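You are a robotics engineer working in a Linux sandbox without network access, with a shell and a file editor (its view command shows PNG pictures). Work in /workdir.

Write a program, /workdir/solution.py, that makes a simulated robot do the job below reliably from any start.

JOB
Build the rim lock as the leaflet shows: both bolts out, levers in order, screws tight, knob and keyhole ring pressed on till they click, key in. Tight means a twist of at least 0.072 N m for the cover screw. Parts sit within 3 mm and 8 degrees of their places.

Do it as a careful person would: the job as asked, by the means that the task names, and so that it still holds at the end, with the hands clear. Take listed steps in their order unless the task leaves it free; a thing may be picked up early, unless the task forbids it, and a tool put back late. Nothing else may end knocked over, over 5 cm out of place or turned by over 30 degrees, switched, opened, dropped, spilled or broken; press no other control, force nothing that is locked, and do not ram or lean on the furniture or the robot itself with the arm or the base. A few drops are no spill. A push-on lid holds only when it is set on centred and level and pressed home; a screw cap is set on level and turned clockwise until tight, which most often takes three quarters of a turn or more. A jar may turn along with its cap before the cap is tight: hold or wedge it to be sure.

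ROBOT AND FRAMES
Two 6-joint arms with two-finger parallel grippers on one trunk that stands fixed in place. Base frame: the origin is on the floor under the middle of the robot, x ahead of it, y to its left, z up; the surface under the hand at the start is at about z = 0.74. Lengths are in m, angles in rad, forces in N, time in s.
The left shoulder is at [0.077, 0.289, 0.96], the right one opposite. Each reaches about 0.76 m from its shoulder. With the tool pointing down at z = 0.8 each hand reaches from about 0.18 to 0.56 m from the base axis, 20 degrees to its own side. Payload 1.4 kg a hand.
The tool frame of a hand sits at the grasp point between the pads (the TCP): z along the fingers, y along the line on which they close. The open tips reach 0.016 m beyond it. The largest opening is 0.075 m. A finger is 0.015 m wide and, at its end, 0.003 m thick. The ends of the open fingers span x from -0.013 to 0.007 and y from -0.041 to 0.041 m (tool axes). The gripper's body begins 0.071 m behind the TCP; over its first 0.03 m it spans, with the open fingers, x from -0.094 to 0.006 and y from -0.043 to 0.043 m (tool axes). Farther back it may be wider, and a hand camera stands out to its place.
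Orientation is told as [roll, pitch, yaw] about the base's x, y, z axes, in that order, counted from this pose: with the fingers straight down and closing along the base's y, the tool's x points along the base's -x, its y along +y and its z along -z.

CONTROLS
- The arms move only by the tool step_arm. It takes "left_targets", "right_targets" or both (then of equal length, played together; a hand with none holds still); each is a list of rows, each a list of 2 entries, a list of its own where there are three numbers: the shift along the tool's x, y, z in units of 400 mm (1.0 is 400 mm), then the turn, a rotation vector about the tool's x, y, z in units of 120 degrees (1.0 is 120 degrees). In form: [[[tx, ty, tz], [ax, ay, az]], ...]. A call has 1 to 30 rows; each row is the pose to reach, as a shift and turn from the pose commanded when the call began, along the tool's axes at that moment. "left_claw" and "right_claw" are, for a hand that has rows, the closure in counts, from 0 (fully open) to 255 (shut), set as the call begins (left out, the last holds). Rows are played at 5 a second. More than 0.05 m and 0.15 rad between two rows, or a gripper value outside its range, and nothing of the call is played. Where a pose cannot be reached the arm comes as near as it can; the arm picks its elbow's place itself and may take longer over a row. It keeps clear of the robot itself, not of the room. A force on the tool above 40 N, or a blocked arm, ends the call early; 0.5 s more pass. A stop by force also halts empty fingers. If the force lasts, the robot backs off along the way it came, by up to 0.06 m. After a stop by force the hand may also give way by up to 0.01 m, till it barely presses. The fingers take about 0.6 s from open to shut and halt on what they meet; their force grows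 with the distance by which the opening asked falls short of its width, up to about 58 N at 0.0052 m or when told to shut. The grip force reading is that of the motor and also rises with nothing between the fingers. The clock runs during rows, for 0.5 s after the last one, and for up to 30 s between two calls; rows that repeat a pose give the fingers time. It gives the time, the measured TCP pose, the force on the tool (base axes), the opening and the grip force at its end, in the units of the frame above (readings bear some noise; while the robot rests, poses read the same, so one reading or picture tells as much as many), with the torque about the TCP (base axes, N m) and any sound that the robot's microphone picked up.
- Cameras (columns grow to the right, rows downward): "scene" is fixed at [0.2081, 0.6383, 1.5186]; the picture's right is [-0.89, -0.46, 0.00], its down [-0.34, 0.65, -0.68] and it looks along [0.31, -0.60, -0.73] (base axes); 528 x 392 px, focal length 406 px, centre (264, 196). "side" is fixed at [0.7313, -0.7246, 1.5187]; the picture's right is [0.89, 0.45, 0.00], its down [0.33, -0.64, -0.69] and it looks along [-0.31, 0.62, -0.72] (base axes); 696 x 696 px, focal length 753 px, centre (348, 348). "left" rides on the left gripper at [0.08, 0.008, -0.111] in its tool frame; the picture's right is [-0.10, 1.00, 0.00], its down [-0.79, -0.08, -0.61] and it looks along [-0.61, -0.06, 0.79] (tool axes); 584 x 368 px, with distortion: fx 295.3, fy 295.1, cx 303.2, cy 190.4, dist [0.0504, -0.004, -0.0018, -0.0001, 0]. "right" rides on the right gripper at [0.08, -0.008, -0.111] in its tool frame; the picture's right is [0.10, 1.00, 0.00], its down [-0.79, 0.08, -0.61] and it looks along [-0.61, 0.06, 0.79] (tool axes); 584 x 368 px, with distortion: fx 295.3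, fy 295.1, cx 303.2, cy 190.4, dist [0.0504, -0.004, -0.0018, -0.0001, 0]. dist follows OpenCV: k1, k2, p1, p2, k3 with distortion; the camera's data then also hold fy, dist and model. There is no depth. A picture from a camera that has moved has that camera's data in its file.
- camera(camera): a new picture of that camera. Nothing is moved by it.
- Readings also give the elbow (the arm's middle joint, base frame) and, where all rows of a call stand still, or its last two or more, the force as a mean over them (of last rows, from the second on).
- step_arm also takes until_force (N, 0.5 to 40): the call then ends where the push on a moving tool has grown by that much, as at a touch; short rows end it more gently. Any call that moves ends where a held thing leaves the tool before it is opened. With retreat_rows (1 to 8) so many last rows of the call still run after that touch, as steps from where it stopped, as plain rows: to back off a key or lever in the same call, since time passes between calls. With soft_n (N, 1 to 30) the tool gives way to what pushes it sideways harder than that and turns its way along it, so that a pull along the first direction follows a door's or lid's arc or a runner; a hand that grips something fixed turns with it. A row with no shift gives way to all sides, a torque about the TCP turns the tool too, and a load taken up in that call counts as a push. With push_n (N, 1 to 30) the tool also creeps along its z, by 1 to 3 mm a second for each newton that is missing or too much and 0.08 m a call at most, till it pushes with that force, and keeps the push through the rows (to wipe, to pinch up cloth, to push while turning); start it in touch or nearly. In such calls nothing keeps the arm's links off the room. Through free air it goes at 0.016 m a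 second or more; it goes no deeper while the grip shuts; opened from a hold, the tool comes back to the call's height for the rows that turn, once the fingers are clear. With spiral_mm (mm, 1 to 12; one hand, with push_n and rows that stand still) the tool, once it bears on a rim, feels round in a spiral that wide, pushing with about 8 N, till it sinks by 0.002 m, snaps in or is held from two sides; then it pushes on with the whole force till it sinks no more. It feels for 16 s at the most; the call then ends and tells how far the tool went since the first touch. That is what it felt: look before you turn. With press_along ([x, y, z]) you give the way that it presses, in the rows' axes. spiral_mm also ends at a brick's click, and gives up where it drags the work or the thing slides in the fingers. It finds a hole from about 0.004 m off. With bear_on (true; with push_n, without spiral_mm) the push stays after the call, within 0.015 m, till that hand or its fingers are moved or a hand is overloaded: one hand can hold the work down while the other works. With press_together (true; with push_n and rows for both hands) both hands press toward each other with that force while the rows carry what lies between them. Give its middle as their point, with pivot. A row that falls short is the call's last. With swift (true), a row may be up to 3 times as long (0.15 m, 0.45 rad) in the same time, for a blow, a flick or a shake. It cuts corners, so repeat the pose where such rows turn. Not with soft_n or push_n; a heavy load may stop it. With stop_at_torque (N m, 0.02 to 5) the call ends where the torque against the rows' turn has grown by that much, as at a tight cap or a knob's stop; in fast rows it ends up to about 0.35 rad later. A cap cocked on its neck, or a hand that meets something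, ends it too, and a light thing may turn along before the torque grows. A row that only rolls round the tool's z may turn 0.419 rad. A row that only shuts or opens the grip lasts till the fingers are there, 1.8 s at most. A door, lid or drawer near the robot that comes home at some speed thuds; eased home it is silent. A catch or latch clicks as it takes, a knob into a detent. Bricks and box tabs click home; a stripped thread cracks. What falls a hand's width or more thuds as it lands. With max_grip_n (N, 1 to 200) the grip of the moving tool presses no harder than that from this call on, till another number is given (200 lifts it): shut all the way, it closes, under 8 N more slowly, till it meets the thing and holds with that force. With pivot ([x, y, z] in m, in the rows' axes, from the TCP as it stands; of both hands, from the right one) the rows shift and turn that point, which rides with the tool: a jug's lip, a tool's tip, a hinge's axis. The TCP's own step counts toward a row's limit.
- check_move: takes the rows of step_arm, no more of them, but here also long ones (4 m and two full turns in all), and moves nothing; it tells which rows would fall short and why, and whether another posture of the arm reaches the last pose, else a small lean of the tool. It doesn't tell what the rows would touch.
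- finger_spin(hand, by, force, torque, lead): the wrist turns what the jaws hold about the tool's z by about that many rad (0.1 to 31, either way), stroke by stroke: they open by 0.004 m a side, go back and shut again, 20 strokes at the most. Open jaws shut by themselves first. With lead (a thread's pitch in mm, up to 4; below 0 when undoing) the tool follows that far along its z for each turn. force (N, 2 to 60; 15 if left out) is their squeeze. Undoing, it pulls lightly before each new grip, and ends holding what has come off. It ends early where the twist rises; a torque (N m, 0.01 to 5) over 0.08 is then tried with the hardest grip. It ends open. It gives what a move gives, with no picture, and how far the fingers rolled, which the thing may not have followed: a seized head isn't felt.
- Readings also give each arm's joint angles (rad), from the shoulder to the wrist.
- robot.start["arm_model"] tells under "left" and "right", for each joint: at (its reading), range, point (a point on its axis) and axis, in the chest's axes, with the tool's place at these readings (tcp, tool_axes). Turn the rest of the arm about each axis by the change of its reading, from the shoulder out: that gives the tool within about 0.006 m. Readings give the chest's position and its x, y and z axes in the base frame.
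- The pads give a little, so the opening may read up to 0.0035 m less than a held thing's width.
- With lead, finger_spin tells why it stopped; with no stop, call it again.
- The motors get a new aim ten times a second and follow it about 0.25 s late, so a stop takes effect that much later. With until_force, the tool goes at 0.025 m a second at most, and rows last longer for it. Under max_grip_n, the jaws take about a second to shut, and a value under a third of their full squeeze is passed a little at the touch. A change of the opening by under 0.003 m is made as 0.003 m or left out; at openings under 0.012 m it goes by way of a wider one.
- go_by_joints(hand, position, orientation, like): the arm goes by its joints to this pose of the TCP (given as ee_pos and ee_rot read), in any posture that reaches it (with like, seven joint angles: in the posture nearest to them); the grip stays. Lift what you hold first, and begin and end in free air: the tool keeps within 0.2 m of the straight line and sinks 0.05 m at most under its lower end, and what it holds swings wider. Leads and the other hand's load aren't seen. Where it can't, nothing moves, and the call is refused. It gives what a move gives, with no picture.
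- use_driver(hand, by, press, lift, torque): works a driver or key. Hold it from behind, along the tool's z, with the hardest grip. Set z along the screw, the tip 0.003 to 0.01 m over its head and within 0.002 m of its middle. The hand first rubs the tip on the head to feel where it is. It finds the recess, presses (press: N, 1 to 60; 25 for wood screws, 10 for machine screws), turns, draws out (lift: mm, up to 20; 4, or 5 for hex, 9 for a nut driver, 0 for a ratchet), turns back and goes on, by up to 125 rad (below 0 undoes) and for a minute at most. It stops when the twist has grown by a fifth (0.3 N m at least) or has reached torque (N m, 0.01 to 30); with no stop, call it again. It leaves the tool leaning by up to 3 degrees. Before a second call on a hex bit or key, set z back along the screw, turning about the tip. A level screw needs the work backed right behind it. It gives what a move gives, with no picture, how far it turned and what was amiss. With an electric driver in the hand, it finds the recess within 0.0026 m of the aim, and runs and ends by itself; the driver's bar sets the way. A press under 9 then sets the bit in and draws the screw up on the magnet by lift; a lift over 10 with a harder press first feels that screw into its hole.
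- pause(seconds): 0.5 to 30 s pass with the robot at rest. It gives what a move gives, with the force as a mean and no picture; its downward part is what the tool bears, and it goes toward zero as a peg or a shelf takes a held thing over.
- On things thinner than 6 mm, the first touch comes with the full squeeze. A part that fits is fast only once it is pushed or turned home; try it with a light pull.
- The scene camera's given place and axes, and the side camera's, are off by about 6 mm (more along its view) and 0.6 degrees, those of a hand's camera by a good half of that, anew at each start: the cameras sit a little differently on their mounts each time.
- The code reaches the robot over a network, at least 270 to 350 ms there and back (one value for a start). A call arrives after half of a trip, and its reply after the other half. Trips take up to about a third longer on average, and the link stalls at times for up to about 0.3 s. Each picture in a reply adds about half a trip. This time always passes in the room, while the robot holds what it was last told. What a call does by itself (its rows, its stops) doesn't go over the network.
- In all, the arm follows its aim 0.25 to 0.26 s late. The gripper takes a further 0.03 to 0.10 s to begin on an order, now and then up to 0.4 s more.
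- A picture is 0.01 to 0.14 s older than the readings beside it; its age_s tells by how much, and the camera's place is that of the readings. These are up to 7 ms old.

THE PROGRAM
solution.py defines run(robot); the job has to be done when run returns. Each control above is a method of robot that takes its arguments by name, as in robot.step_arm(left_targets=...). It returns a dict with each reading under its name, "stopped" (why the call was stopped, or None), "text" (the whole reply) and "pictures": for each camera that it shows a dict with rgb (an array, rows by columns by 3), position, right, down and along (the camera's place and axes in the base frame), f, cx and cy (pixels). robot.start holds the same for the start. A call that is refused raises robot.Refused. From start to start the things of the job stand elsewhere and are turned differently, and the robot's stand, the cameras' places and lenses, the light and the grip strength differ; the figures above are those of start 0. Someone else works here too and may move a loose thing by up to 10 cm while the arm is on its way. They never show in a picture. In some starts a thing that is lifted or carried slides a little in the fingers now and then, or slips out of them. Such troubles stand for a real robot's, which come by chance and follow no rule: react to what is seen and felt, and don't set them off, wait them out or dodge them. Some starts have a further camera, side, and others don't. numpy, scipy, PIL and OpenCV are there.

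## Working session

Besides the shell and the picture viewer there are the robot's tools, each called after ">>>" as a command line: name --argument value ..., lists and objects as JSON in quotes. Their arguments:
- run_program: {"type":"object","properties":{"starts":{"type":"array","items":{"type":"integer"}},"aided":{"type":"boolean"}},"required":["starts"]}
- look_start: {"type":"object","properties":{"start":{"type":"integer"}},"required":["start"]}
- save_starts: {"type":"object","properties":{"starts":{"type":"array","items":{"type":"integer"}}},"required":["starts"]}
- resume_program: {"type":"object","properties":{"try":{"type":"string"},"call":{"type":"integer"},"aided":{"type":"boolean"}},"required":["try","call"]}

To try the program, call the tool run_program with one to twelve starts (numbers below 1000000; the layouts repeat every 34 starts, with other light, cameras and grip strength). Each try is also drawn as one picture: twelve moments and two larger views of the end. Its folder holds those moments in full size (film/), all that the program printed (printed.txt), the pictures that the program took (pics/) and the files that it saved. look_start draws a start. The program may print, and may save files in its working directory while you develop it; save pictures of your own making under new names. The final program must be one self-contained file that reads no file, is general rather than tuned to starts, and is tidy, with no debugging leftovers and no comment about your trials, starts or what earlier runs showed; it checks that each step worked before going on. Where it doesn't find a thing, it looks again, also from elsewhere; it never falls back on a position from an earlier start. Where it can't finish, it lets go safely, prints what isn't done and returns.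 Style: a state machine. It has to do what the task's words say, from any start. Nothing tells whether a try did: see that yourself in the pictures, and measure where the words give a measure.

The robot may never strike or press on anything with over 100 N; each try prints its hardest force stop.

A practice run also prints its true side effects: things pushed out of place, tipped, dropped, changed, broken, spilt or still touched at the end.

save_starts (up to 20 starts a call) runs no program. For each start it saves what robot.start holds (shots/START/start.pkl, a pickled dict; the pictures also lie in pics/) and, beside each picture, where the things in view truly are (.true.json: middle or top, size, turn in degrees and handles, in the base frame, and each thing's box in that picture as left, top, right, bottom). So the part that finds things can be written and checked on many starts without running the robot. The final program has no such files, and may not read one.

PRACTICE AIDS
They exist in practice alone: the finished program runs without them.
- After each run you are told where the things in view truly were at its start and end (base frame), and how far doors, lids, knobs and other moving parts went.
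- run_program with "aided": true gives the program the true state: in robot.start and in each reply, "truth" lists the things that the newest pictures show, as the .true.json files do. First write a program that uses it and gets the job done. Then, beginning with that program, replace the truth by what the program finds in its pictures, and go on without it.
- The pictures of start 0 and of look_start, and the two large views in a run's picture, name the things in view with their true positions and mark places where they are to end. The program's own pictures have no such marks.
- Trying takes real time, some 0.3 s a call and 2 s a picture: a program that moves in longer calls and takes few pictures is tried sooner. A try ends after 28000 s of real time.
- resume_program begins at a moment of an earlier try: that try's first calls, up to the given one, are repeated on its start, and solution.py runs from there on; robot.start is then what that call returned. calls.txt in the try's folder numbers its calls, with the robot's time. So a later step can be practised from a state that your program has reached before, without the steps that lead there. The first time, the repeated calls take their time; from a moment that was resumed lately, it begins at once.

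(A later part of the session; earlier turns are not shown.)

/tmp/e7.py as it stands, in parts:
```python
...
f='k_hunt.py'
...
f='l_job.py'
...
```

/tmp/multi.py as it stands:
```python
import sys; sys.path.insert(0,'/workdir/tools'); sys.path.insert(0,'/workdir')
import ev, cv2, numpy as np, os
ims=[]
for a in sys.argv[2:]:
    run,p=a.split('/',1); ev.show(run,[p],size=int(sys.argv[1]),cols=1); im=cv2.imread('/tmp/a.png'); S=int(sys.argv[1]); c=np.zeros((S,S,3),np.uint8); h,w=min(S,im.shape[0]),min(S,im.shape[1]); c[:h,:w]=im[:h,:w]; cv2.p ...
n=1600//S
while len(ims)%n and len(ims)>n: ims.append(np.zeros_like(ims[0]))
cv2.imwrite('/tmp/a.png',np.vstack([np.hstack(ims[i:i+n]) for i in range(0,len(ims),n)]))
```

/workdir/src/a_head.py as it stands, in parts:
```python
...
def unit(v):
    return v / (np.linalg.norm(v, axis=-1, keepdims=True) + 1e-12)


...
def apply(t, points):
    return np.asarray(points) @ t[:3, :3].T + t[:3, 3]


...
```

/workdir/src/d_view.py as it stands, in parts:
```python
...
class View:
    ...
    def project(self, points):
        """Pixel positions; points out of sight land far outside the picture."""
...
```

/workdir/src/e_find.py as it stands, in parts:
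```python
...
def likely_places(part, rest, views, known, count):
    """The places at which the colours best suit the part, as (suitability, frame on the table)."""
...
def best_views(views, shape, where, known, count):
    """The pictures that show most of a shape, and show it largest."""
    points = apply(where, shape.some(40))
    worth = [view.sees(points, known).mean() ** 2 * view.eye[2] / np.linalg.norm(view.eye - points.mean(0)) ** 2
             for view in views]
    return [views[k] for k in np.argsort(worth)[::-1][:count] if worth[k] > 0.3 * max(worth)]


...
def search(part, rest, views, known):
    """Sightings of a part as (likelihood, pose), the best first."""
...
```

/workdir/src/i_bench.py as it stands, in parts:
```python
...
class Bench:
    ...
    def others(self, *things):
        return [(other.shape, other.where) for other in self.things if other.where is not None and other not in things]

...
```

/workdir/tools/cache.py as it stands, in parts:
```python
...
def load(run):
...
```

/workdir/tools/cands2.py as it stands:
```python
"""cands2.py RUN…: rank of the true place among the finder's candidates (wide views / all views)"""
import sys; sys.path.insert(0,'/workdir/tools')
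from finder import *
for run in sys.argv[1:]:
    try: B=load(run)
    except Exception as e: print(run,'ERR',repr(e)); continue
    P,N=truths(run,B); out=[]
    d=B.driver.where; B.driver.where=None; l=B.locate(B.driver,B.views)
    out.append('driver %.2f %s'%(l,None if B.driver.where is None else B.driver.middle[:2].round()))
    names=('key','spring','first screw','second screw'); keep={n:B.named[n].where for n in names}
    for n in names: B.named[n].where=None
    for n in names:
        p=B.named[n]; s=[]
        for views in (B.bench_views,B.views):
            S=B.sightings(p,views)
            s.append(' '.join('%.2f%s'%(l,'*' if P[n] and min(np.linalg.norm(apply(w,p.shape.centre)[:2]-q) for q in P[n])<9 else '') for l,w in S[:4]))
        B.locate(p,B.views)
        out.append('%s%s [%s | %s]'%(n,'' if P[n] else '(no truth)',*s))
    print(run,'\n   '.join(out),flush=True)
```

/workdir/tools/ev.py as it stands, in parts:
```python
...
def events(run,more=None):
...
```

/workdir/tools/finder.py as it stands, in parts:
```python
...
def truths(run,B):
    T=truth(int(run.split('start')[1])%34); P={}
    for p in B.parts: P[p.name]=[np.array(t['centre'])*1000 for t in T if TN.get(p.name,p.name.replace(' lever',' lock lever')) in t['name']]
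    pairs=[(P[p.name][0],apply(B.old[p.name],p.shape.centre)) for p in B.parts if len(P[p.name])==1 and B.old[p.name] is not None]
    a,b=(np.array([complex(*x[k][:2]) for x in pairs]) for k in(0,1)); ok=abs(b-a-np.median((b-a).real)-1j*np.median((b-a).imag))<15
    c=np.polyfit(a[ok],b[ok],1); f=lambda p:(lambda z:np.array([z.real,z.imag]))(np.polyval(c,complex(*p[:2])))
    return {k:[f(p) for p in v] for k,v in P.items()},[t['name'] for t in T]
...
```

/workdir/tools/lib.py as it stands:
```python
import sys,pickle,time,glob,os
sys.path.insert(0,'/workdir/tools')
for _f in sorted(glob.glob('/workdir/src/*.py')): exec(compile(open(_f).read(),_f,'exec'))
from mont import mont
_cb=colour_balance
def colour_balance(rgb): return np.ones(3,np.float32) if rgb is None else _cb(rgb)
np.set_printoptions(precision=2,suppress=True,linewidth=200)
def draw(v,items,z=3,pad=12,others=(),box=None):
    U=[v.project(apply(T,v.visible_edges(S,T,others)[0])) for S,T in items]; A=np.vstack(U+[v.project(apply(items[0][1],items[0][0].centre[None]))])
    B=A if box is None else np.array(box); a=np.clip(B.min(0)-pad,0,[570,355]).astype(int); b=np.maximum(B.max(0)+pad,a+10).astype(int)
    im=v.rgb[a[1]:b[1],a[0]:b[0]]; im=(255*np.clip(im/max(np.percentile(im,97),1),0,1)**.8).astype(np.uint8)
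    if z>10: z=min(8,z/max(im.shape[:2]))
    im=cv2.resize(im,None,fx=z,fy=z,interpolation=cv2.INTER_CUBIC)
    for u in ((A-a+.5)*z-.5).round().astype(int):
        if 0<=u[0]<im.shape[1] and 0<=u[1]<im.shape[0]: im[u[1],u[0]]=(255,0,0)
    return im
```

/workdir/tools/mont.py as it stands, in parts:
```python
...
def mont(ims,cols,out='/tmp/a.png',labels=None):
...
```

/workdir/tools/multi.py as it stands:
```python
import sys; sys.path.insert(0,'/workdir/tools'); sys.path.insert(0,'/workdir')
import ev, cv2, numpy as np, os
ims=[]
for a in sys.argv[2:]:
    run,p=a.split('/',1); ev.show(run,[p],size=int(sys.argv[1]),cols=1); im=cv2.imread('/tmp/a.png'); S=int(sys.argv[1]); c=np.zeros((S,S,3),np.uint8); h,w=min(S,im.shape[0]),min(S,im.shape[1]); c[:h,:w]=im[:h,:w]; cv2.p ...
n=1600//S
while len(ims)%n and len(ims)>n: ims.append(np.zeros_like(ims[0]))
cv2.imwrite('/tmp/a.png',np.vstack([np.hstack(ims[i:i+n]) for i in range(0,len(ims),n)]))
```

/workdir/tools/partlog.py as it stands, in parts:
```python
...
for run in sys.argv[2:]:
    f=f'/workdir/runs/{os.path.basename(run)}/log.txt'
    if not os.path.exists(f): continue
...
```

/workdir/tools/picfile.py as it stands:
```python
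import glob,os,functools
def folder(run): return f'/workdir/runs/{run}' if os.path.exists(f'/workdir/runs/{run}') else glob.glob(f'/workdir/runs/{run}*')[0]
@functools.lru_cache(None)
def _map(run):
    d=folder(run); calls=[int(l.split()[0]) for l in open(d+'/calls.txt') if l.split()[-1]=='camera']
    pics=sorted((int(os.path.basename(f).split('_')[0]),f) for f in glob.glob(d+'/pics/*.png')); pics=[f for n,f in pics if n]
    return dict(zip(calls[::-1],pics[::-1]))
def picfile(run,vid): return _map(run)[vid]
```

```bash
cd /workdir && export OMP_NUM_THREADS=1; cat tools/finder.py | head -40; cat tools/cache.py | head -40; timeout 500 python3 tools/cands2.py 046_start125; python3 tools/surveyed.py runs/046_start125 runs/044_start125
```

```text
"""finder.py RUN…: candidates for the small parts, against the truth"""
import sys; sys.path.insert(0,'/workdir/tools')
from cache import *
TN={'deadbolt':'brass deadbolt','latch':'bevelled brass bolt','follower':'brass follower','spring':'latch spring','cover':'black lock cover','first screw':'cover screw','second screw':'cover screw','spindle':'square spindle','rose':'brass knob rose','keyhole ring':'keyhole','knob':'white china knob','key':'long bit key'}
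def truths(run,B):
    T=truth(int(run.split('start')[1])%34); P={}
    for p in B.parts: P[p.name]=[np.array(t['centre'])*1000 for t in T if TN.get(p.name,p.name.replace(' lever',' lock lever')) in t['name']]
    pairs=[(P[p.name][0],apply(B.old[p.name],p.shape.centre)) for p in B.parts if len(P[p.name])==1 and B.old[p.name] is not None]
    a,b=(np.array([complex(*x[k][:2]) for x in pairs]) for k in(0,1)); ok=abs(b-a-np.median((b-a).real)-1j*np.median((b-a).imag))<15
    c=np.polyfit(a[ok],b[ok],1); f=lambda p:(lambda z:np.array([z.real,z.imag]))(np.polyval(c,complex(*p[:2])))
    return {k:[f(p) for p in v] for k,v in P.items()},[t['name'] for t in T]
if __name__=='__main__':
    for run in RUNS:
        B=load(run); P,N=truths(run,B)
        print(run,{k:('?' if not P[k] else None if B.old[k] is None else round(min(np.linalg.norm(B.named[k].middle[:2]-p) for p in P[k]))) for k in P if 'lever' not in k}, set(N)-set(TN.values())-{n for n in N if 'lever' in n})
"""calibrated survey views of a run, for working on the finder offline"""
import sys; sys.path.insert(0,'/workdir/tools')
from resurvey import *
def snaps(run): return sorted(int(os.path.basename(f)[:-4]) for f in glob.glob(f'/workdir/runs/{run}/snap/*.pkl'))
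def load(run):
    for c in snaps(run):
        d=pickle.load(open(f'/workdir/runs/{run}/snap/{c}.pkl','rb'))
        if d['clutter']: break
    r=R(); r.start=d['start']=pickle.load(open(f'/workdir/runs/{run}/snap/0.pkl','rb'))['start']
    for s in('left','right'): r.start['pictures'][s]['rgb']=cv2.imread(f'/workdir/runs/{run}/pics/000_{s}.png')[:,:,::-1].copy()
    B=Job(r).bench
    nominal={a.side:a.mount.copy() for a in B.arms}; A={a.side:a for a in B.arms}
    for a,v in zip(B.arms,d['arms']): a.mount,a.errors=v['mount'],v['errors']
    last=min(r['vid'] for r in d['refs']['lock_views']); bench=[r['vid'] for r in d['refs']['bench_views']]
    calls={f:c for c,f in __import__('picfile')._map(run).items()}
    for p in pictures(run):
        p['call']=calls[p['file']]
        if p['call']>=last: break
        a=A[p['side']]; p['rgb']=cv2.imread(p['file'])[:,:,::-1].copy()
        rd=camera_pose(p)@inv(nominal[a.side]); q=a.linkage.joints(rd)[0]; a.play_taken=np.clip(a.play_taken+a.swing-q,-a.PLAY,a.PLAY); a.swing=q
        v=View(p); v.arm,v.reading,v.shapes,v.vid=a,nudged(rd,np.r_[0,0,0,Z*a.play_taken],a.linkage.base),hand_shapes(75),p['call']; a.place(v); B.views.append(v)
    B.bench_views=[v for v in B.views if v.vid in bench]; B.old={k:t['where'] for k,t in d['things'].items()}
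    for t in B.things: t.where=B.old.get(t.name)
    return B
RUNS=['035_start18','035_start21','035_start23','035_start28','035_start30','036_start102','036_start104','036_start105','036_start109','036_start110','036_start113']
if __name__=='__main__':
    for run in RUNS: B=load(run); print(run,len(B.views),len(B.bench_views),[k for k,w in B.old.items() if w is None])
046_start125 driver 0.50 [ 665. -425.]
   key [0.20* 0.01 | 0.19* 0.02]
   spring [0.14* 0.06 0.05 0.04 | 0.23* 0.11 0.03 0.02]
   first screw [0.24* 0.21* 0.07 0.04 | 0.20* 0.19* 0.09 0.05]
   second screw [0.21* 0.07 0.04 0.03 | 0.19* 0.09 0.05 0.03]
046_start125 139 driver [ 663. -425.] deadbolt:0 red:1 yellow:1 green:0 blue:0 white:0 latch:0 follower:1 spring:2 cover:1 first_screw:1 second_screw:1 spindle:1 rose:0 keyhole_ring:?[611. -12.] knob:1 key:None
044_start125 180 driver [ 665. -424.] deadbolt:1 red:1 yellow:1 green:0 blue:0 white:0 latch:0 follower:1 spring:1 cover:1 first_screw:1 second_screw:2 spindle:1 rose:1 keyhole_ring:?[611. -11.] knob:1 key:None
```

```bash
cd /workdir && export OMP_NUM_THREADS=1; cat > /tmp/t.py <<'EOF'
import sys; sys.path.insert(0,'/workdir/tools')
from finder import *
run='046_start125'; B=load(run); P,N=truths(run,B); print(P['key'],[v.vid for v in B.views],len(B.bench_views))
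for n in ('key','spring','first screw','second screw'): B.named[n].where=None
p=B.named['key']; ims=[]
for k in (len(B.bench_views),len(B.views)-8,len(B.views)-6,len(B.views)):
    V=B.views[:k]; known=B.others(p)
    print(k,[(round(s,2),w[:2,3].round()) for s,w in likely_places(p,p.rests[0],V,known,6)])
    S=search(p,p.rests[0],V,known); print('   ',[(round(s,2),apply(w,p.shape.centre).round()) for s,w in S])
V=B.views; s,w=likely_places(p,p.rests[0],V,known,6)[0]
for v in best_views(V,p.shape,w@p.rests[0],known,3):
    u=v.project(w[:3,3]); h=60; ims.append(draw(v,[(p.shape,w@p.rests[0])],500,0,known,[u-h,u+h]))
mont(ims,3)
EOF
rm -f /tmp/a.png; timeout 500 python3 /tmp/t.py
```

```text
[array([408.19, -37.66])] [8, 11, 14, 17, 20, 23, 26, 29, 33, 36, 39, 43, 46, 49, 52, 55, 58, 62, 65, 68, 71, 75, 78, 81, 84, 87, 91, 95, 98, 101, 104, 107, 110, 113, 116, 122, 125, 129, 132] 18
18 [(np.float32(0.38), array([404., -36.])), (np.float32(0.25), array([374., -28.])), (np.float32(0.23), array([370., -68.]))]
    [(np.float64(0.2), array([405., -37., 747.])), (np.float64(0.06), array([377., -28., 746.])), (np.float64(0.01), array([366., -64., 744.]))]
31 [(np.float32(0.37), array([406., -38.]))]
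    [(np.float64(0.2), array([406., -37., 747.]))]
33 [(np.float32(0.37), array([406., -38.])), (np.float32(0.22), array([ 426., -214.]))]
    [(np.float64(0.2), array([406., -37., 747.])), (np.float64(0.03), array([ 423., -224.,  743.]))]
39 [(np.float32(0.36), array([406., -38.])), (np.float32(0.23), array([ 428., -210.]))]
    [(np.float64(0.19), array([406., -37., 747.])), (np.float64(0.02), array([ 427., -211.,  742.]))]
```

View /tmp/a.png

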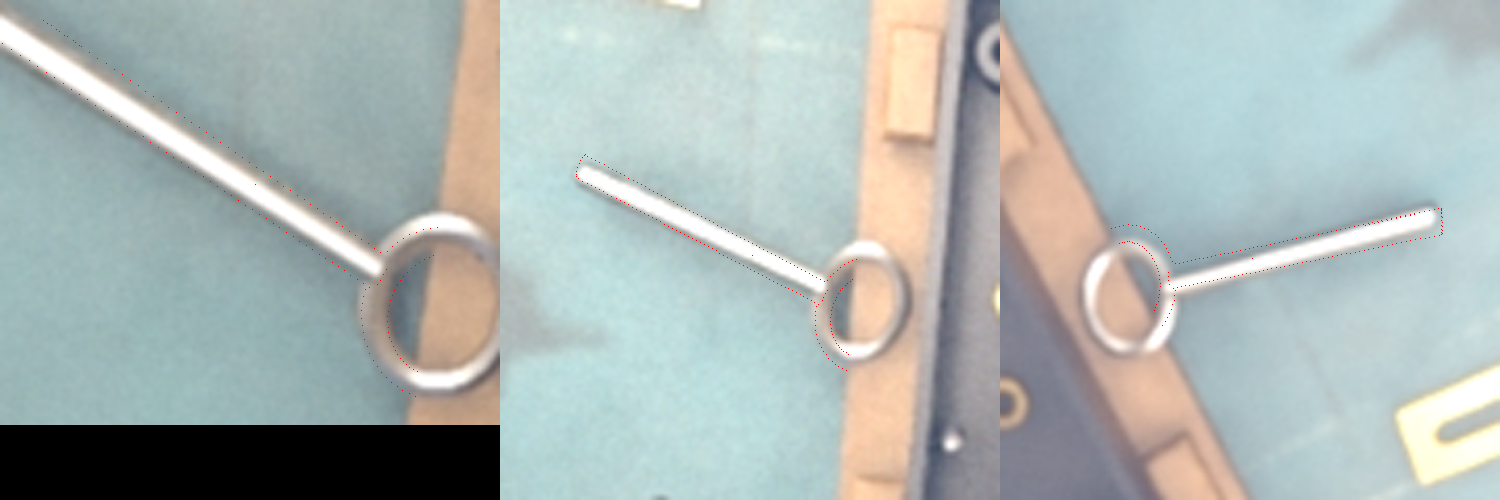

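```bash
cd /workdir && python3 tools/partlog.py follower runs/04[0-6]*_start* runs/03[5-9]*_start* | cut -c1-200 | paste -s | sed 's/\t0/\n0/g; s/\t  */ | /g' | cut -c1-330; awk '$1>=186 && $1<=215' runs/046_start132/log.txt | cut -c1-170 | grep -v "travel"
```

```text
044_start119  | 493 r w17.8 7° direct .65 .64 .54 .59 .48 .50 T2 z-0.9
044_start120  | 522 r w17.8 8° direct .64 .60 .54(1,3°) .61 .43 .40 T3 z2.7
044_start125  | 669 r w17.8 7° direct .69 .64 .55 .58 .46 .47 T2 z-1.3
044_start126  | 443 r w17.8 23° direct .77(4,2°) .69 .63 .67 .58 .56 T4 z0.5
044_start127  | 468 r w17.8 7° direct .58 .54 .51(1,6°) .56 .54 .51 T2 z-0.7
044_start130  | 899 r w17.8 8° direct .68 .66 .62 .68 .55 .52 T3 z2.4
044_start131  | 476 l w17.8 23° direct .74 .73 .70 .74 .63 .59 T3 z-0.6
044_start132  | 599 r w17.8 8° direct .66 .64 .60 .61(2,2°) .50 .43 T2 z2.3
046_start119  | 165 r w17.8 7° direct .65 .61 .54 .60 .50 .57 T2 z1.8
046_start120  | 210 r w17.8 0° direct .63(2,1°) .57 .47 .50 .46 .44 T2 z2.6 !wer is not seen in its place  | 263 r w17.8 3° relay .59 .58 .58 .56  | 303 r w17.8 0° direct .69 .62 .39 .36 .43 .48 T4 z-0.8
046_start123  | 162 r w17.8 7° direct .70 .68 .61 .64 .48 .52 T2 z2.5 !wer is not seen in its place  | 216 r w17.8 3° direct .59(1,3°) .52 .47 .53 .50 .48 T2 z-0.1
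046_start125  | 139 r w17.8 7° direct .69 .63 .67(2,14°) .61 .58 .58 T2 z-2.2
046_start126  | 162 r w17.8 23° direct .77(4,1°) .69 .71(4,10°) .71 .72 .71 T2 z-0.2
046_start130  | 166 r w17.8 8° direct .67 .66 .62 .67 .53 .53 T3 z-0.6
046_start132  | 167 r w17.8 8° direct .68(2,0°) .64 .58 .57 .52 .56 T3 z2.5 !wer is not seen in its place  | 224 r w17.8 10° direct .64(1,4°) .55 .59(5,4°) .50 .52 .53 T3 z1.2 !wer is not seen in its place  | 280 r w17.8 18° direct .56 .55 .57 .61 .57 .52 T3 z-0.1
046_start133  | 170 r w17.8 15° direct .67 .66 .64 .67 .56 .53 T4 z1.3
036_start102  | 724 r w17.8 0° direct .73 .71 .64 .65 .58 .58 T6 z-0.6
036_start104  | 533 r w17.8 7° direct .72 .70 .67 .66 .61 .62 T9 z-0.4
036_start105  | 899 r w17.8 0° direct .26(2,8°) !follower is not where it was  | 921 r w17.8 14° handover .30(2,4°) .27(1,4°) .23(1,3°) ! the fingers as it should be  | 957 r w17.8 8° direct .20(7,1°) !follower is not where it was  | 980 r w17.8 15° direct .27(1,3°) .26(0,3°) ! fingers missed the follower  | 1014 r w17.8 25° dir
036_start109  | 549 r w17.8 15° direct .69(3,1°) .64 .66(3,7°) .66 .58 .59 T13 z-0.1
036_start113  | 878 r w17.8 8° direct .74 .72 .67 .70 .57 .55 T3 z-1.8
 187  528.2    track v[187] FOLLOWER score 0.52 moved [0.4 0.0 0.6][-0.2 -0.7 0.7]
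 187  528.2    track v[187] CASE score 0.49 moved [-0.1 0.6 -0.1][-0.1 0.1 0.0]
 188  531.4       ease  [-0.1 0.1 -0.7][-0.0 0.2 -0.1]
 190  532.6    track v[190] FOLLOWER score 0.56 moved [0.5 -0.1 0.7][-0.4 -0.9 0.6]
 190  532.6    track v[190] CASE score 0.48 moved [0.2 0.3 0.0][-0.1 0.0 0.0]
 191  539.6      tap [0.0 0.0] rim 9.0 swing 2.0 -> [1.3 -0.5 5.3]
 192  542.4      push -> [2.2 0.3 2.6]
 193  545.2      push -> [2.7 0.4 2.5]
 193  545.2     FEEL follower True calls 3 [2.7 0.4 2.5][0.2 -0.2 0.1]
 195  548.2     opening right 31.8 -> 31.5 tool went [-0.6 -0.2 -0.7]
 196  549.8 == fasten follower (real 813 s, cpu 129 s, 394 MB)
 196  549.8 == check follower (real 813 s, cpu 129 s, 394 MB)
 197  551.6     opening right 75.0 -> 75.0 tool went [-0.9 -0.2 0.7]
 201  562.2    track v[201] CASE score 0.52 moved [-0.1 0.4 0.4][-0.0 -0.1 0.1]
 204  568.3    track v[204] CASE score 0.58 moved [0.1 -0.2 0.0][0.0 -0.1 -0.1]
 204  568.3    track v[201, 204] FOLLOWER score 0.70 moved [1.3 1.6 2.5][0.1 2.4 0.5]
 204  568.3    CONVINCING follower score 0.70 agreement 0.85
 204  568.3 SETBACK check follower Setback('the follower is not seen in its place')
 204  568.3 == recover follower (real 828 s, cpu 130 s, 395 MB)
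 206  571.6     opening right 79.0 -> 75.0 tool went [-0.0 0.1 0.4]
 207  573.2 == find follower (real 831 s, cpu 130 s, 395 MB)
 210  578.8    track v[210] CASE score 0.50 moved [0.1 0.3 0.5][-0.0 -0.1 0.1]
 213  585.0    track v[213] CASE score 0.56 moved [-0.0 0.1 0.1][0.1 -0.1 -0.1]
```

```bash
cd /workdir && for p in "first screw" "second screw"; do python3 tools/partlog.py "$p" runs/04[4-6]*_start* | cut -c1-200 | paste -s | sed 's/\t0/\n0/g; s/\t  */ | /g; s/_start//; s/w8.8 //g' | cut -c1-420; done
```

```text
044119  | 617 l w4.9 15° relay .37 .34 !ngers missed the first screw  | 653 l w4.9 22° handover .30 .31 ! in the way of the left hand  | 680 l 54° relay .26 .25 !ngers missed the first screw  | 714 l w4.9 33° relay .39(4,5°) .40 !ngers missed the first screw  | 748 l w4.9 45° relay .33(1,3°) .31 .06 .07 ! the fingers as it should be  | 777 l w4.9 17° relay .39(5,2°) .35 !ngers missed the first screw  | 811 l w4.9 27°
044_start120  | 652 l 29° relay .27(6,3°) .19 ! in the way of the left hand  | 684 r w0.0 3° drag  | 712 l w4.9 46° handover .13 .17(4,13°) !ngers missed the first screw  | 826 l w4.9 32° handover .14(2,2°) .15 ! in the way of the left hand  | 857 l 35° relay .13(2,1°) .13 !ngers missed the first screw  | 897 l w4.9 54° relay .16(9,5°) .14 ! in the way of the left hand  | 930 l w4.9 34° handover .19 .21 ! in the way 
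044_start125  | 776 l 25° relay .30 .31 .14 .12  | 807 r 37° direct .27(1,5°) .32 .25 .31(2,1°) .33 .50(2,0°) T3 z7.7
044_start126  | 584 l w4.9 47° relay .37 .35 .25 .23  | 610 r 38° direct .22(2,5°) .34(5,1°) .20 .30 .54 .48 T3 z7.8
044_start130  | 1144 r 25° relay .41 .38 .28 .38  | 1173 r 38° direct .43(2,4°) .54(2,1°) .52 .29 .59 .60 T3 z7.1
044_start131  | 614 l w4.9 45° relay .41 .39 .31 .37  | 642 r 45° direct .37(5,1°) .44 .36 .12 .65 .65 T2 z6.0
044_start132  | 708 l w4.9 0° relay .07(6,6°) !st screw is not where it was  | 732 l w4.9 23° handover .35(1,4°) .31 !ngers missed the first screw  | 761 l w4.9 16° relay .33 .33 !ngers missed the first screw  | 791 l w4.9 0° relay .26 .28 !ngers missed the first screw  | 822 l w4.9 25° relay .30 .29 !ngers missed the first screw  | 849 l w4.9 21° relay .33(1,4°) .32(0,3°) .29 .30  | 875 r 37° direct .35(2,0°) .36 .2
046_start119  | 234 l 17° relay .33 .33 .16 .18  | 264 r 37° direct .30(3,0°) .49(5,1°) .44 .34 .55 .52 T3 z7.3
046_start120  | 373 l 8° relay .30 .28 .17 .21  | 398 r 45° direct .37(2,0°) .41 .26 .16 .60 .61 T3 z7.0
046_start123  | 286 l 0° relay .35 .36 .28 .28  | 313 r 45° direct .40 .45(2,0°) .23 .20 .35 .52 T4 z7.5
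046_start125  | 210 l 39° relay .37(0,3°) .38 .34 .26  | 238 r 37° direct .18 .25(5,3°) .27 .13 .55 .55 T3 z6.0
046_start126  | 234 l 47° relay .32 .26 .29 .22  | 262 r 38° direct .18(1,4°) .32(6,3°) .21 .18 .56 .41 T2 z7.8
046_start130  | 237 r 27° relay .31 .27 !ngers missed the first screw  | 270 r 47° relay .37 .31 .33 .18  | 297 r 33° direct .45 .42 .39 .38 .57 .52 T2 z5.5
046_start132  | 350 l 0° relay .40 .39 .27 .27  | 377 r 37° direct .34(3,3°) .36 .18 .26(2,1°) .23 .38 T3 z7.4
046_start133  | 247 l 38° direct .50(1,3°) .52 .39(2,0°) .31(2,0°) .47(2,1°) .17 T2 z7.5
044119  | 879 r 38° direct .33(3,3°) .45 .39 .45 .49 .49 T2 z8.4
044_start125  | 849 l w4.9 15° relay .32 .32 .03 .01 ! the fingers as it should be  | 880 l w4.9 15° relay .27 .29 !gers missed the second screw  | 910 l w4.9 16° relay .32(2,3°) .36 .03 .00 ! the fingers as it should be  | 940 l w4.9 33° relay .28(0,3°) .29 .18 .14  | 967 r 45° direct .38(5,1°) .38 .19 .20 .60 .61 T3 z6.9 !rew is not seen in its place  | 1029 l 8° direct .61(2,1°) .54 .34 .34 .27 .33 T3 z4.7 !rew is
044_start126  | 650 l 15° relay .25(2,2°) .25 !gers missed the second screw  | 681 r w4.9 14° relay .17(8,9°) .15(1,9°) !ht hand fell short of a pose !e second screw was not found !e second screw was not found !e second screw was not found
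044_start130  | 1213 l w4.9 0° relay .25 .23 !gers missed the second screw
044_start131  | 683 l 38° direct .47 .51 .43 .28 .51 .52 T3 z7.6
044_start132  | 913 l w4.9 0° relay .32 .35 .08 .08 ! the fingers as it should be  | 940 l w4.9 17° relay .29 .29 !gers missed the second screw  | 969 l w4.9 29° handover .34(2,1°) .33 .07 .09 ! the fingers as it should be  | 996 l w4.9 42° handover .31(4,14°) .32(2,0°) !gers missed the second screw  | 1028 l 46° direct .24(2,2°) .26(0,3°) !gers missed the second screw  | 1057 l 36° direct .39(4,10°) .37 !ft hand fel
045_start131  | 683 l 38° direct .45(1,3°) .50 .38 .40 .53 .51 T3 z7.2
046_start119  | 304 r 40° direct .43(3,6°) .40(2,0°) .32 .23 .55 .55 T3 z8.0
046_start120  | 438 l 29° relay .29(2,1°) .22 !gers missed the second screw  | 475 r w17.8 14° handover .37 .28 .27 .30 .08 .53 .60 .24(4,5°) .14(2,0°) !ew sits badly in the fingers  | 542 l w17.8 16° handover .31 .27 .20 .16 .14 .40 .46 !gers missed the second screw !to set the second screw down !to set the second screw down !to set the second screw down !to set the second screw
046_start123  | 353 r 38° direct .41 .49 .40 .46 .52 .49 T4 z6.5
046_start125  | 276 l 15° relay .31 .30 .25 .21  | 305 r 38° direct .25 .28 .15 .27 .50(2,0°) .49 T3 z7.1
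046_start126  | 303 l 38° direct .36(6,6°) .46 .40 .26 .58 .57 T3 z6.4
046_start130  | 335 l 0° relay .21 .23 .21 .19  | 361 r 38° direct .43(4,2°) .45 .26 .33 .57 .58 T4 z8.0
046_start132  | 416 l 0° relay .31 .29 .18 .14  | 442 r 37° direct .32(3,5°) .38 .06 .03 ! the fingers as it should be  | 471 r 40° direct .28(2,1°) .33 !gers missed the second screw  | 499 r 38° direct .28(3,1°) .33 .24 .16 .53(2,0°) .27 T2 z5.3
046_start133  | 283 l 40° direct .44 .44 !gers missed the second screw  | 311 l 27° relay .27 .26 .10 .14  | 338 l 40° direct .45 .49 .43 .36 .59 .60 T2 z5.8
```

```bash
cd /workdir && for a in "130 237 251" "133 283 296" "132 442 483" "120 438 476"; do set -- $a; echo "## $1"; awk -v a=$2 -v b=$3 '$1>=a && $1<=b' runs/046_start$1/log.txt | cut -c1-150 | grep -v "travel\|== \|CASE\|COVER\|fits\|CONVINC\|suspects\|   ease  "; done
```

```text
## 130
 237  648.7    plan right cost 9.3 width 8.8 at [646.9 -44.3 744.1] tilt 27° relay to [387.9 -46.2 742.4]
 238  652.1     opening right 23.8 -> 24.0 tool went [-0.0 0.3 -1.2]
 242  665.0    track v[242] SCREW score 0.31 moved [-0.4 0.1 -0.1][0.0 0.0 1.3]
 245  669.8    track v[245] SCREW score 0.27 moved [-0.4 0.3 -0.0][0.0 0.0 1.2]
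 246  673.6       ease onward [3.8 1.5 6.7][0.4 -0.8 -0.1]
 247  677.0       ease onward [2.7 2.7 6.3][0.3 -0.8 0.0]
 248  680.2       ease onward [3.5 2.0 6.2][0.3 -0.8 -0.1]
 248  680.2     landed in 3 [2.0 0.5 4.1][0.3 -0.8 -0.1] ()
 249  683.9     opening right 0.0 -> 0.1 tool went [0.9 -0.2 -0.1]
 250  685.5     opening right 0.0 -> 0.1 tool went [-0.1 -0.0 0.0]
 250  685.5 SETBACK pick first screw Setback('the fingers missed the first screw')
## 133
 283  772.2    track v[280, 283] SCREW score 0.60 moved [0.3 -0.5 4.8][-3.4 -0.1 -0.1]
 283  772.2    plan left cost 5.3 width 8.8 at [284.5 353.8 745.3] tilt 40° direct
 284  775.9     opening left 22.8 -> 23.5 tool went [-0.8 0.5 -1.1]
 287  782.4    track v[287] SCREW score 0.44 moved [-0.1 -1.2 0.1][0.0 -0.0 -1.1]
 288  784.9     opening left 16.8 -> 16.5 tool went [-0.8 -0.1 -0.9]
 291  789.0    track v[291] SCREW score 0.44 moved [0.1 -0.6 -0.1][0.0 -0.0 -0.5]
 292  792.8       ease onward [3.7 2.2 6.6][0.3 -0.2 0.2]
 293  796.0       ease onward [1.5 2.2 6.4][0.2 0.1 0.0]
 293  796.0     landed in 2 [-0.0 1.3 4.4][0.2 0.1 0.0] ()
 294  799.3     opening left 0.0 -> 0.0 tool went [-3.7 -1.2 -4.1]
 295  801.0     opening left 0.0 -> 0.0 tool went [0.0 0.0 0.0]
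 295  801.0 SETBACK pick second screw Setback('the fingers missed the second screw')
## 132
 442 1099.2    track v[442] SCREW score 0.40 moved [-0.6 -0.1 -0.1][-0.0 -0.0 -1.4]
 442 1099.2    plan right cost 3.1 width 8.8 at [338.3 84.3 744.0] tilt 37° direct
 445 1110.7     opening right 24.3 -> 24.8 tool went [-0.6 0.9 -0.2]
 448 1117.5    track v[448] SCREW score 0.32 moved [-1.7 2.8 -0.4][-0.4 0.2 -5.0]
 451 1122.0    track v[451] SCREW score 0.38 moved [0.2 0.1 0.1][-0.0 0.0 1.0]
 452 1125.7       ease onward [1.2 2.3 1.0][0.3 -0.2 -0.0]
 453 1128.8       ease onward [0.4 1.6 1.4][0.5 -0.3 0.1]
 454 1132.0       ease onward [0.7 1.4 0.9][0.2 -0.1 -0.1]
 454 1132.0     landed in 3 [0.3 0.3 0.1][0.2 -0.1 -0.1] ()
 455 1135.6     opening right 0.0 -> 7.8 tool went [1.8 2.5 1.5]
 456 1137.2     opening right 0.0 -> 7.8 tool went [0.0 0.0 -0.1]
 458 1138.5    track v[458] SCREW score 0.06 moved [0.0 -0.0 0.0][-0.1 0.0 0.0]
 461 1142.2    track v[461] SCREW score 0.03 moved [0.0 0.0 0.2][0.0 0.0 -0.0]
 461 1142.2 SETBACK pick second screw Setback('the second screw is not in the fingers as it should be')
 465 1148.3    track v[465] SCREW score 0.19 moved [0.1 -0.2 -0.3][-0.8 0.2 -0.0]
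 466 1152.7       ease onward [0.4 -0.0 2.8][0.3 -0.4 0.1]
 468 1155.7     opening right 24.3 -> 24.8 tool went [-0.8 -0.5 -0.8]
 471 1158.7    track v[471] SCREW score 0.29 moved [-1.8 0.5 -0.1][-0.0 -0.0 -2.9]
 471 1158.7    plan right cost 4.5 width 8.8 at [329.4 32.1 744.0] tilt 40° direct
 472 1162.0     opening right 22.8 -> 21.8 tool went [-0.2 -0.3 -0.0]
 475 1165.5    track v[475] SCREW score 0.28 moved [-0.6 -1.8 -0.4][-0.0 0.0 -1.4]
 476 1167.7     opening right 16.8 -> 16.8 tool went [0.8 0.8 0.4]
 479 1171.8    track v[479] SCREW score 0.33 moved [0.5 -0.1 -0.0][-0.0 0.0 -0.2]
 480 1175.5       ease onward [0.9 0.2 4.8][0.4 -0.1 -0.1]
 480 1175.5     landed in 1 [0.9 0.2 2.8][0.4 -0.1 -0.1] ()
 481 1178.7     opening right 0.0 -> 3.2 tool went [2.4 4.3 -0.8]
 482 1180.2     opening right 0.0 -> 2.3 tool went [0.4 0.8 0.1]
 482 1180.2 SETBACK pick second screw Setback('the fingers missed the second screw')
## 120
 438 1148.7    track v[435, 438] SCREW score 0.61 moved [-0.2 -0.2 5.8][-3.4 -0.9 -3.0]
 438 1148.7    plan left cost 9.8 width 8.8 at [476.6 -107.4 744.0] tilt 29° relay to [293.9 70.4 742.5]
 440 1158.2     opening left 23.8 -> 23.8 tool went [-1.0 0.0 -0.0]
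 443 1165.2    track v[443] SCREW score 0.29 moved [1.6 -0.4 0.1][-0.0 -0.0 0.7]
 446 1169.8    track v[446] SCREW score 0.22 moved [-0.3 -1.1 -0.1][-0.0 0.0 0.7]
 447 1173.5       ease onward [2.5 -2.9 7.2][-0.5 -0.5 -0.2]
 448 1176.7       ease onward [4.3 -2.3 8.0][-0.7 -0.7 -0.0]
 449 1179.9       ease onward [3.4 -1.7 7.4][-0.8 -0.6 -0.2]
 449 1179.9     landed in 3 [1.9 -0.2 5.0][-0.8 -0.6 -0.2] ()
 450 1182.5    <step_arm {'max_grip_n': 3, 'left_claw': 255}> stopped in row 5 (left hand): the held thing left the tool; the commanded pose is now th
 451 1184.9     opening left 0.0 -> 0.0 tool went [0.3 3.2 -5.3]
 452 1186.5     opening left 0.0 -> 0.0 tool went [0.0 0.0 -0.0]
 452 1186.5 SETBACK pick second screw Setback('the fingers missed the second screw')
 454 1189.1     opening left 4.0 -> 4.0 tool went [1.6 -1.3 1.8]
 467 1215.3    EXAMINE [470.0 -106.0 752.0]
 475 1238.3    plan right cost 19.8 width 17.8 at [469.7 -105.2 744.0] tilt 14° handover
 476 1245.0     opening right 31.8 -> 32.0 tool went [-0.8 -0.6 -0.6]
```

```bash
cd /workdir && cat > tools/lands2.py <<'EOF'
"""lands2.py PATTERN RUN…: landing errors of picks and their outcome"""
import sys,re,os
pat=sys.argv[1]
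for run in sys.argv[2:]:
    L=open(f'/workdir/runs/{os.path.basename(run)}/log.txt').read().split('\n'); cur=None
    for i,l in enumerate(L):
        if ' plan ' in l: plan=re.sub(r'.*plan (\w)\w+ cost \S+ width (\S+) at \[(\S+) (\S+) .*\] tilt (\S+) (\w+).*',r'\1 w\2 (\3,\4) \5 \6',l)
        if '== ' in l: cur=l if re.search('== pick .*'+pat,l) else None; eases=[]
        if cur and 'ease onward' in l: eases.append(l.split('[')[1].split(']')[0].split()[2])
        if cur and 'landed in' in l:
            rest=[]
            for m in L[i+1:i+12]:
                if '== ' in m: break
                rest.append(m)
            op=[m for m in rest if 'opening' in m]; bad=[m for m in rest if 'SETBACK' in m]
            print(os.path.basename(run)[-7:],l.split()[0],plan,'z',','.join(eases),'end',l.split('[')[1].split(']')[0],'| shut',op[0].split('went')[1] if op else '',op[-1].split('->')[1].split()[0] if op else '','FAIL' if bad else '')
EOF
python3 tools/lands2.py "screw" runs/046_start* | cut -c1-150
```

```text
tart119 247 l w8.8 (600.9,97.8) 17° relay z 4.3,4.2 end 1.7 -0.3 2.2 | shut  [1.0 -0.2 0.4] 7.7 
tart119 275 r w8.8 (349.1,154.7) 37° direct z 2.4,1.9 end -0.4 0.4 0.5 | shut  [0.7 0.8 0.6] 8.0 
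tart119 313 r w8.8 (326.9,164.4) 40° direct z 3.8 end -0.3 0.6 1.8 | shut  [0.4 0.1 -0.3] 7.7 
tart120 382 l w8.8 (429.3,73.6) 8° relay z -0.0 end 0.1 -0.4 -0.1 | shut  [-0.2 -0.4 0.2] 7.9 
tart120 411 r w8.8 (294.9,62.0) 45° direct z 1.3,2.0,2.4 end 0.5 0.3 1.3 | shut  [0.5 1.5 0.5] 7.6 
tart120 449 l w8.8 (476.6,-107.4) 29° relay z 7.2,8.0,7.4 end 1.9 -0.2 5.0 | shut  [0.3 3.2 -5.3] 0.0 FAIL
tart120 484 r w17.8 (469.7,-105.2) 14° handover z 3.1 end 0.5 0.8 1.1 | shut  [0.5 0.1 0.1] 16.9 
tart120 554 l w17.8 (525.3,122.9) 16° handover z 1.3,1.4,1.3 end -0.1 0.5 0.4 | shut  [3.2 -1.1 2.5] 16.9 
tart123 296 l w8.8 (490.6,261.0) 0° relay z -0.9 end -0.2 -0.2 -1.0 | shut  [0.1 0.1 -0.1] 8.5 
tart123 324 r w8.8 (276.3,86.8) 45° direct z 0.6,0.3 end 0.1 0.8 0.0 | shut  [0.8 1.6 0.5] 7.7 
tart123 361 r w8.8 (328.4,48.3) 38° direct z 0.0 end 0.3 -0.1 0.0 | shut  [1.0 0.9 0.5] 7.9 
tart125 221 l w8.8 (652.9,406.0) 39° relay z 2.5 end 1.6 -1.0 0.5 | shut  [2.0 0.7 0.4] 7.5 
tart125 250 r w8.8 (310.3,-50.0) 37° direct z 1.5,1.4 end 1.0 0.0 0.3 | shut  [0.8 0.8 0.3] 7.8 
tart125 288 l w8.8 (553.0,432.1) 15° relay z 1.5,3.0,1.7 end 1.2 0.3 0.2 | shut  [-0.0 0.7 0.3] 8.0 
tart125 318 r w8.8 (315.0,-6.9) 38° direct z 0.7,2.1,0.7 end -0.3 0.7 -0.3 | shut  [1.8 0.9 0.8] 7.8 
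tart126 246 l w8.8 (681.2,77.8) 47° relay z 2.3 end 0.4 -0.1 0.3 | shut  [0.1 -0.1 -1.1] 7.8 
tart126 276 r w8.8 (272.6,-12.8) 38° direct z 1.2,1.7,1.7 end -0.5 1.1 0.8 | shut  [1.4 1.4 0.8] 7.8 
tart126 315 l w8.8 (273.6,144.0) 38° direct z 1.5,1.9,2.0 end -0.9 0.4 0.9 | shut  [2.9 -1.9 0.1] 8.2 
tart130 248 r w8.8 (646.9,-44.3) 27° relay z 6.7,6.3,6.2 end 2.0 0.5 4.1 | shut  [0.9 -0.2 -0.1] 0.1 FAIL
tart130 280 r w8.8 (655.9,-36.2) 47° relay z 4.7,5.0 end 0.5 1.7 3.0 | shut  [-0.1 -0.1 -1.1] 8.1 
tart130 309 r w8.8 (344.2,-65.6) 33° direct z 5.1,5.4,5.1 end -0.1 1.2 2.8 | shut  [1.1 0.4 -0.6] 7.8 
tart130 345 l w8.8 (497.1,335.9) 0° relay z 0.9,0.5 end 0.5 -1.3 0.1 | shut  [0.5 0.5 0.1] 7.8 
tart130 373 r w8.8 (339.9,83.8) 38° direct z 3.5,3.0,2.1 end 0.4 0.2 0.6 | shut  [0.5 0.7 0.1] 7.7 
tart132 361 l w8.8 (535.8,268.1) 0° relay z -1.3 end -1.2 0.6 -1.6 | shut  [1.1 0.8 0.3] 8.0 
tart132 388 r w8.8 (337.7,85.4) 37° direct z 1.4,0.3 end -0.2 0.3 -0.2 | shut  [1.2 1.8 1.2] 7.8 
tart132 426 l w8.8 (484.1,352.1) 0° relay z -0.1 end -0.9 -0.2 -0.2 | shut  [-0.4 -0.3 -1.5] 7.8 
tart132 454 r w8.8 (338.3,84.3) 37° direct z 1.0,1.4,0.9 end 0.3 0.3 0.1 | shut  [1.8 2.5 1.5] 7.8 FAIL
tart132 480 r w8.8 (329.4,32.1) 40° direct z 4.8 end 0.9 0.2 2.8 | shut  [2.4 4.3 -0.8] 2.3 FAIL
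tart132 510 r w8.8 (330.3,28.1) 38° direct z 1.6,1.6,0.9 end 0.4 0.0 -0.2 | shut  [1.3 1.5 0.6] 7.8 
tart133 257 l w8.8 (565.8,101.2) 38° direct z 2.3,1.8,1.1 end 0.8 -0.0 -0.1 | shut  [1.7 -0.1 1.0] 7.7 
tart133 293 l w8.8 (284.5,353.8) 40° direct z 6.6,6.4 end -0.0 1.3 4.4 | shut  [-3.7 -1.2 -4.1] 0.0 FAIL
tart133 321 l w8.8 (267.1,331.0) 27° relay z 4.0,4.0 end -0.1 -0.7 2.0 | shut  [-0.4 0.7 -0.6] 8.0 
tart133 348 l w8.8 (359.7,260.5) 40° direct z 4.2,4.3 end 0.7 -1.2 2.3 | shut  [1.9 0.7 -0.9] 7.7 
```

```bash
cd /workdir && cat > /tmp/t.py <<'EOF'
import sys,subprocess,re; sys.path.insert(0,'/workdir/tools'); sys.path.insert(0,'/workdir')
from ev import *
for r in sorted(glob.glob('/workdir/runs/046_start*')):
    run=os.path.basename(r); V,F=events(run)
    for l in subprocess.run(['python3','tools/lands2.py','screw',run],capture_output=True,text=True).stdout.split('\n')[:-1]:
        c=int(l.split()[1]); f=[f for f in F if f.name=='SCREW' and f.call<=c][-1]; v=f.views[0]; s=unit(v.eye-f.found[:3,3]); T=v.tool
        print(run[-3:],c,'elev %2.0f lean %3.0f pitch %3.0f open %.0f'%(np.degrees(np.arcsin(s[2])),np.degrees(np.arcsin(T[2,1])),np.degrees(np.arcsin(T[2,0])),v.opening),'axis.y %.2f axis.x %.2f'%(f.found[:3,2]@T[:3,1],f.found[:3,2]@T[:3,0]),l[l.index('end'):])
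EOF
export OMP_NUM_THREADS=1; python3 /tmp/t.py; rm -f /tmp/a.png; python3 tools/multi.py 390 046_start130/245:SCREW 046_start133/291:SCREW 046_start132/451:SCREW 046_start132/458:200,120,400,280 046_start132/479:SCREW 046_start120/446:SCREW 046_start120/443:all 046_start132/461:200,120,400,280
```

```text
119 247 elev 61 lean  15 pitch   8 open 18 axis.y 0.02 axis.x 1.00 end 1.7 -0.3 2.2 | shut  [1.0 -0.2 0.4] 7.7 
119 275 elev 24 lean  -0 pitch -38 open 17 axis.y -0.02 axis.x 0.66 end -0.4 0.4 0.5 | shut  [0.7 0.8 0.6] 8.0 
119 313 elev 24 lean -15 pitch -35 open 18 axis.y 0.01 axis.x 0.67 end -0.3 0.6 1.8 | shut  [0.4 0.1 -0.3] 7.7 
120 382 elev 58 lean   0 pitch  -7 open 24 axis.y 0.02 axis.x -1.00 end 0.1 -0.4 -0.1 | shut  [-0.2 -0.4 0.2] 7.9 
120 411 elev 18 lean   0 pitch -45 open 24 axis.y -0.03 axis.x 0.56 end 0.5 0.3 1.3 | shut  [0.5 1.5 0.5] 7.6 
120 449 elev 50 lean -28 pitch  -5 open 24 axis.y -0.33 axis.x -0.94 end 1.9 -0.2 5.0 | shut  [0.3 3.2 -5.3] 0.0 FAIL
120 484 elev 63 lean -13 pitch   1 open 26 axis.y -1.00 axis.x 0.04 end 0.5 0.8 1.1 | shut  [0.5 0.1 0.1] 16.9 
120 554 elev 46 lean   1 pitch -15 open 26 axis.y 0.98 axis.x -0.12 end -0.1 0.5 0.4 | shut  [3.2 -1.1 2.5] 16.9 
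123 296 elev 66 lean   0 pitch   0 open 25 axis.y 0.02 axis.x -0.98 end -0.2 -0.2 -1.0 | shut  [0.1 0.1 -0.1] 8.5 
123 324 elev 17 lean   0 pitch -45 open 24 axis.y -0.00 axis.x 0.57 end 0.1 0.8 0.0 | shut  [0.8 1.6 0.5] 7.7 
123 361 elev 24 lean  -0 pitch -37 open 24 axis.y -0.01 axis.x 0.67 end 0.3 -0.1 0.0 | shut  [1.0 0.9 0.5] 7.9 
125 221 elev 28 lean -10 pitch -37 open 18 axis.y -0.05 axis.x -0.89 end 1.6 -1.0 0.5 | shut  [2.0 0.7 0.4] 7.5 
125 250 elev 23 lean   0 pitch -37 open 24 axis.y -0.04 axis.x 0.66 end 1.0 0.0 0.3 | shut  [0.8 0.8 0.3] 7.8 
125 288 elev 51 lean   0 pitch -15 open 24 axis.y -0.01 axis.x -1.00 end 1.2 0.3 0.2 | shut  [-0.0 0.7 0.3] 8.0 
125 318 elev 24 lean  -0 pitch -37 open 24 axis.y -0.02 axis.x 0.67 end -0.3 0.7 -0.3 | shut  [1.8 0.9 0.8] 7.8 
126 246 elev 20 lean  15 pitch -43 open 17 axis.y 0.02 axis.x -0.82 end 0.4 -0.1 0.3 | shut  [0.1 -0.1 -1.1] 7.8 
126 276 elev 23 lean  -0 pitch -38 open 17 axis.y 0.04 axis.x 0.66 end -0.5 1.1 0.8 | shut  [1.4 1.4 0.8] 7.8 
126 315 elev 24 lean  -0 pitch -37 open 25 axis.y 0.01 axis.x 0.67 end -0.9 0.4 0.9 | shut  [2.9 -1.9 0.1] 8.2 
130 248 elev 47 lean -27 pitch  -3 open 24 axis.y 0.32 axis.x 0.86 end 2.0 0.5 4.1 | shut  [0.9 -0.2 -0.1] 0.1 FAIL
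130 280 elev 16 lean  15 pitch -43 open 17 axis.y -0.02 axis.x -0.83 end 0.5 1.7 3.0 | shut  [-0.1 -0.1 -1.1] 8.1 
130 309 elev 28 lean -15 pitch -28 open 17 axis.y 0.01 axis.x 0.76 end -0.1 1.2 2.8 | shut  [1.1 0.4 -0.6] 7.8 
130 345 elev 65 lean   0 pitch   0 open 24 axis.y 0.04 axis.x -0.98 end 0.5 -1.3 0.1 | shut  [0.5 0.5 0.1] 7.8 
130 373 elev 23 lean   0 pitch -37 open 24 axis.y -0.02 axis.x 0.67 end 0.4 0.2 0.6 | shut  [0.5 0.7 0.1] 7.7 
132 361 elev 65 lean  -0 pitch  -0 open 25 axis.y -0.02 axis.x -0.98 end -1.2 0.6 -1.6 | shut  [1.1 0.8 0.3] 8.0 
132 388 elev 24 lean  -0 pitch -37 open 24 axis.y -0.02 axis.x 0.67 end -0.2 0.3 -0.2 | shut  [1.2 1.8 1.2] 7.8 
132 426 elev 65 lean  -0 pitch   0 open 24 axis.y -0.00 axis.x -0.98 end -0.9 -0.2 -0.2 | shut  [-0.4 -0.3 -1.5] 7.8 
132 454 elev 24 lean  -0 pitch -37 open 25 axis.y -0.02 axis.x 0.68 end 0.3 0.3 0.1 | shut  [1.8 2.5 1.5] 7.8 FAIL
132 480 elev 22 lean  15 pitch -36 open 17 axis.y 0.00 axis.x 0.67 end 0.9 0.2 2.8 | shut  [2.4 4.3 -0.8] 2.3 FAIL
132 510 elev 23 lean  -0 pitch -38 open 25 axis.y 0.01 axis.x 0.67 end 0.4 0.0 -0.2 | shut  [1.3 1.5 0.6] 7.8 
133 257 elev 22 lean  -0 pitch -37 open 24 axis.y 0.00 axis.x 0.67 end 0.8 -0.0 -0.1 | shut  [1.7 -0.1 1.0] 7.7 
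133 293 elev 24 lean -30 pitch -24 open 16 axis.y 0.01 axis.x 0.76 end -0.0 1.3 4.4 | shut  [-3.7 -1.2 -4.1] 0.0 FAIL
133 321 elev 72 lean  15 pitch  22 open 17 axis.y 0.01 axis.x 0.98 end -0.1 -0.7 2.0 | shut  [-0.4 0.7 -0.6] 8.0 
133 348 elev 23 lean  15 pitch -36 open 17 axis.y -0.01 axis.x 0.67 end 0.7 -1.2 2.3 | shut  [1.9 0.7 -0.9] 7.7 
```

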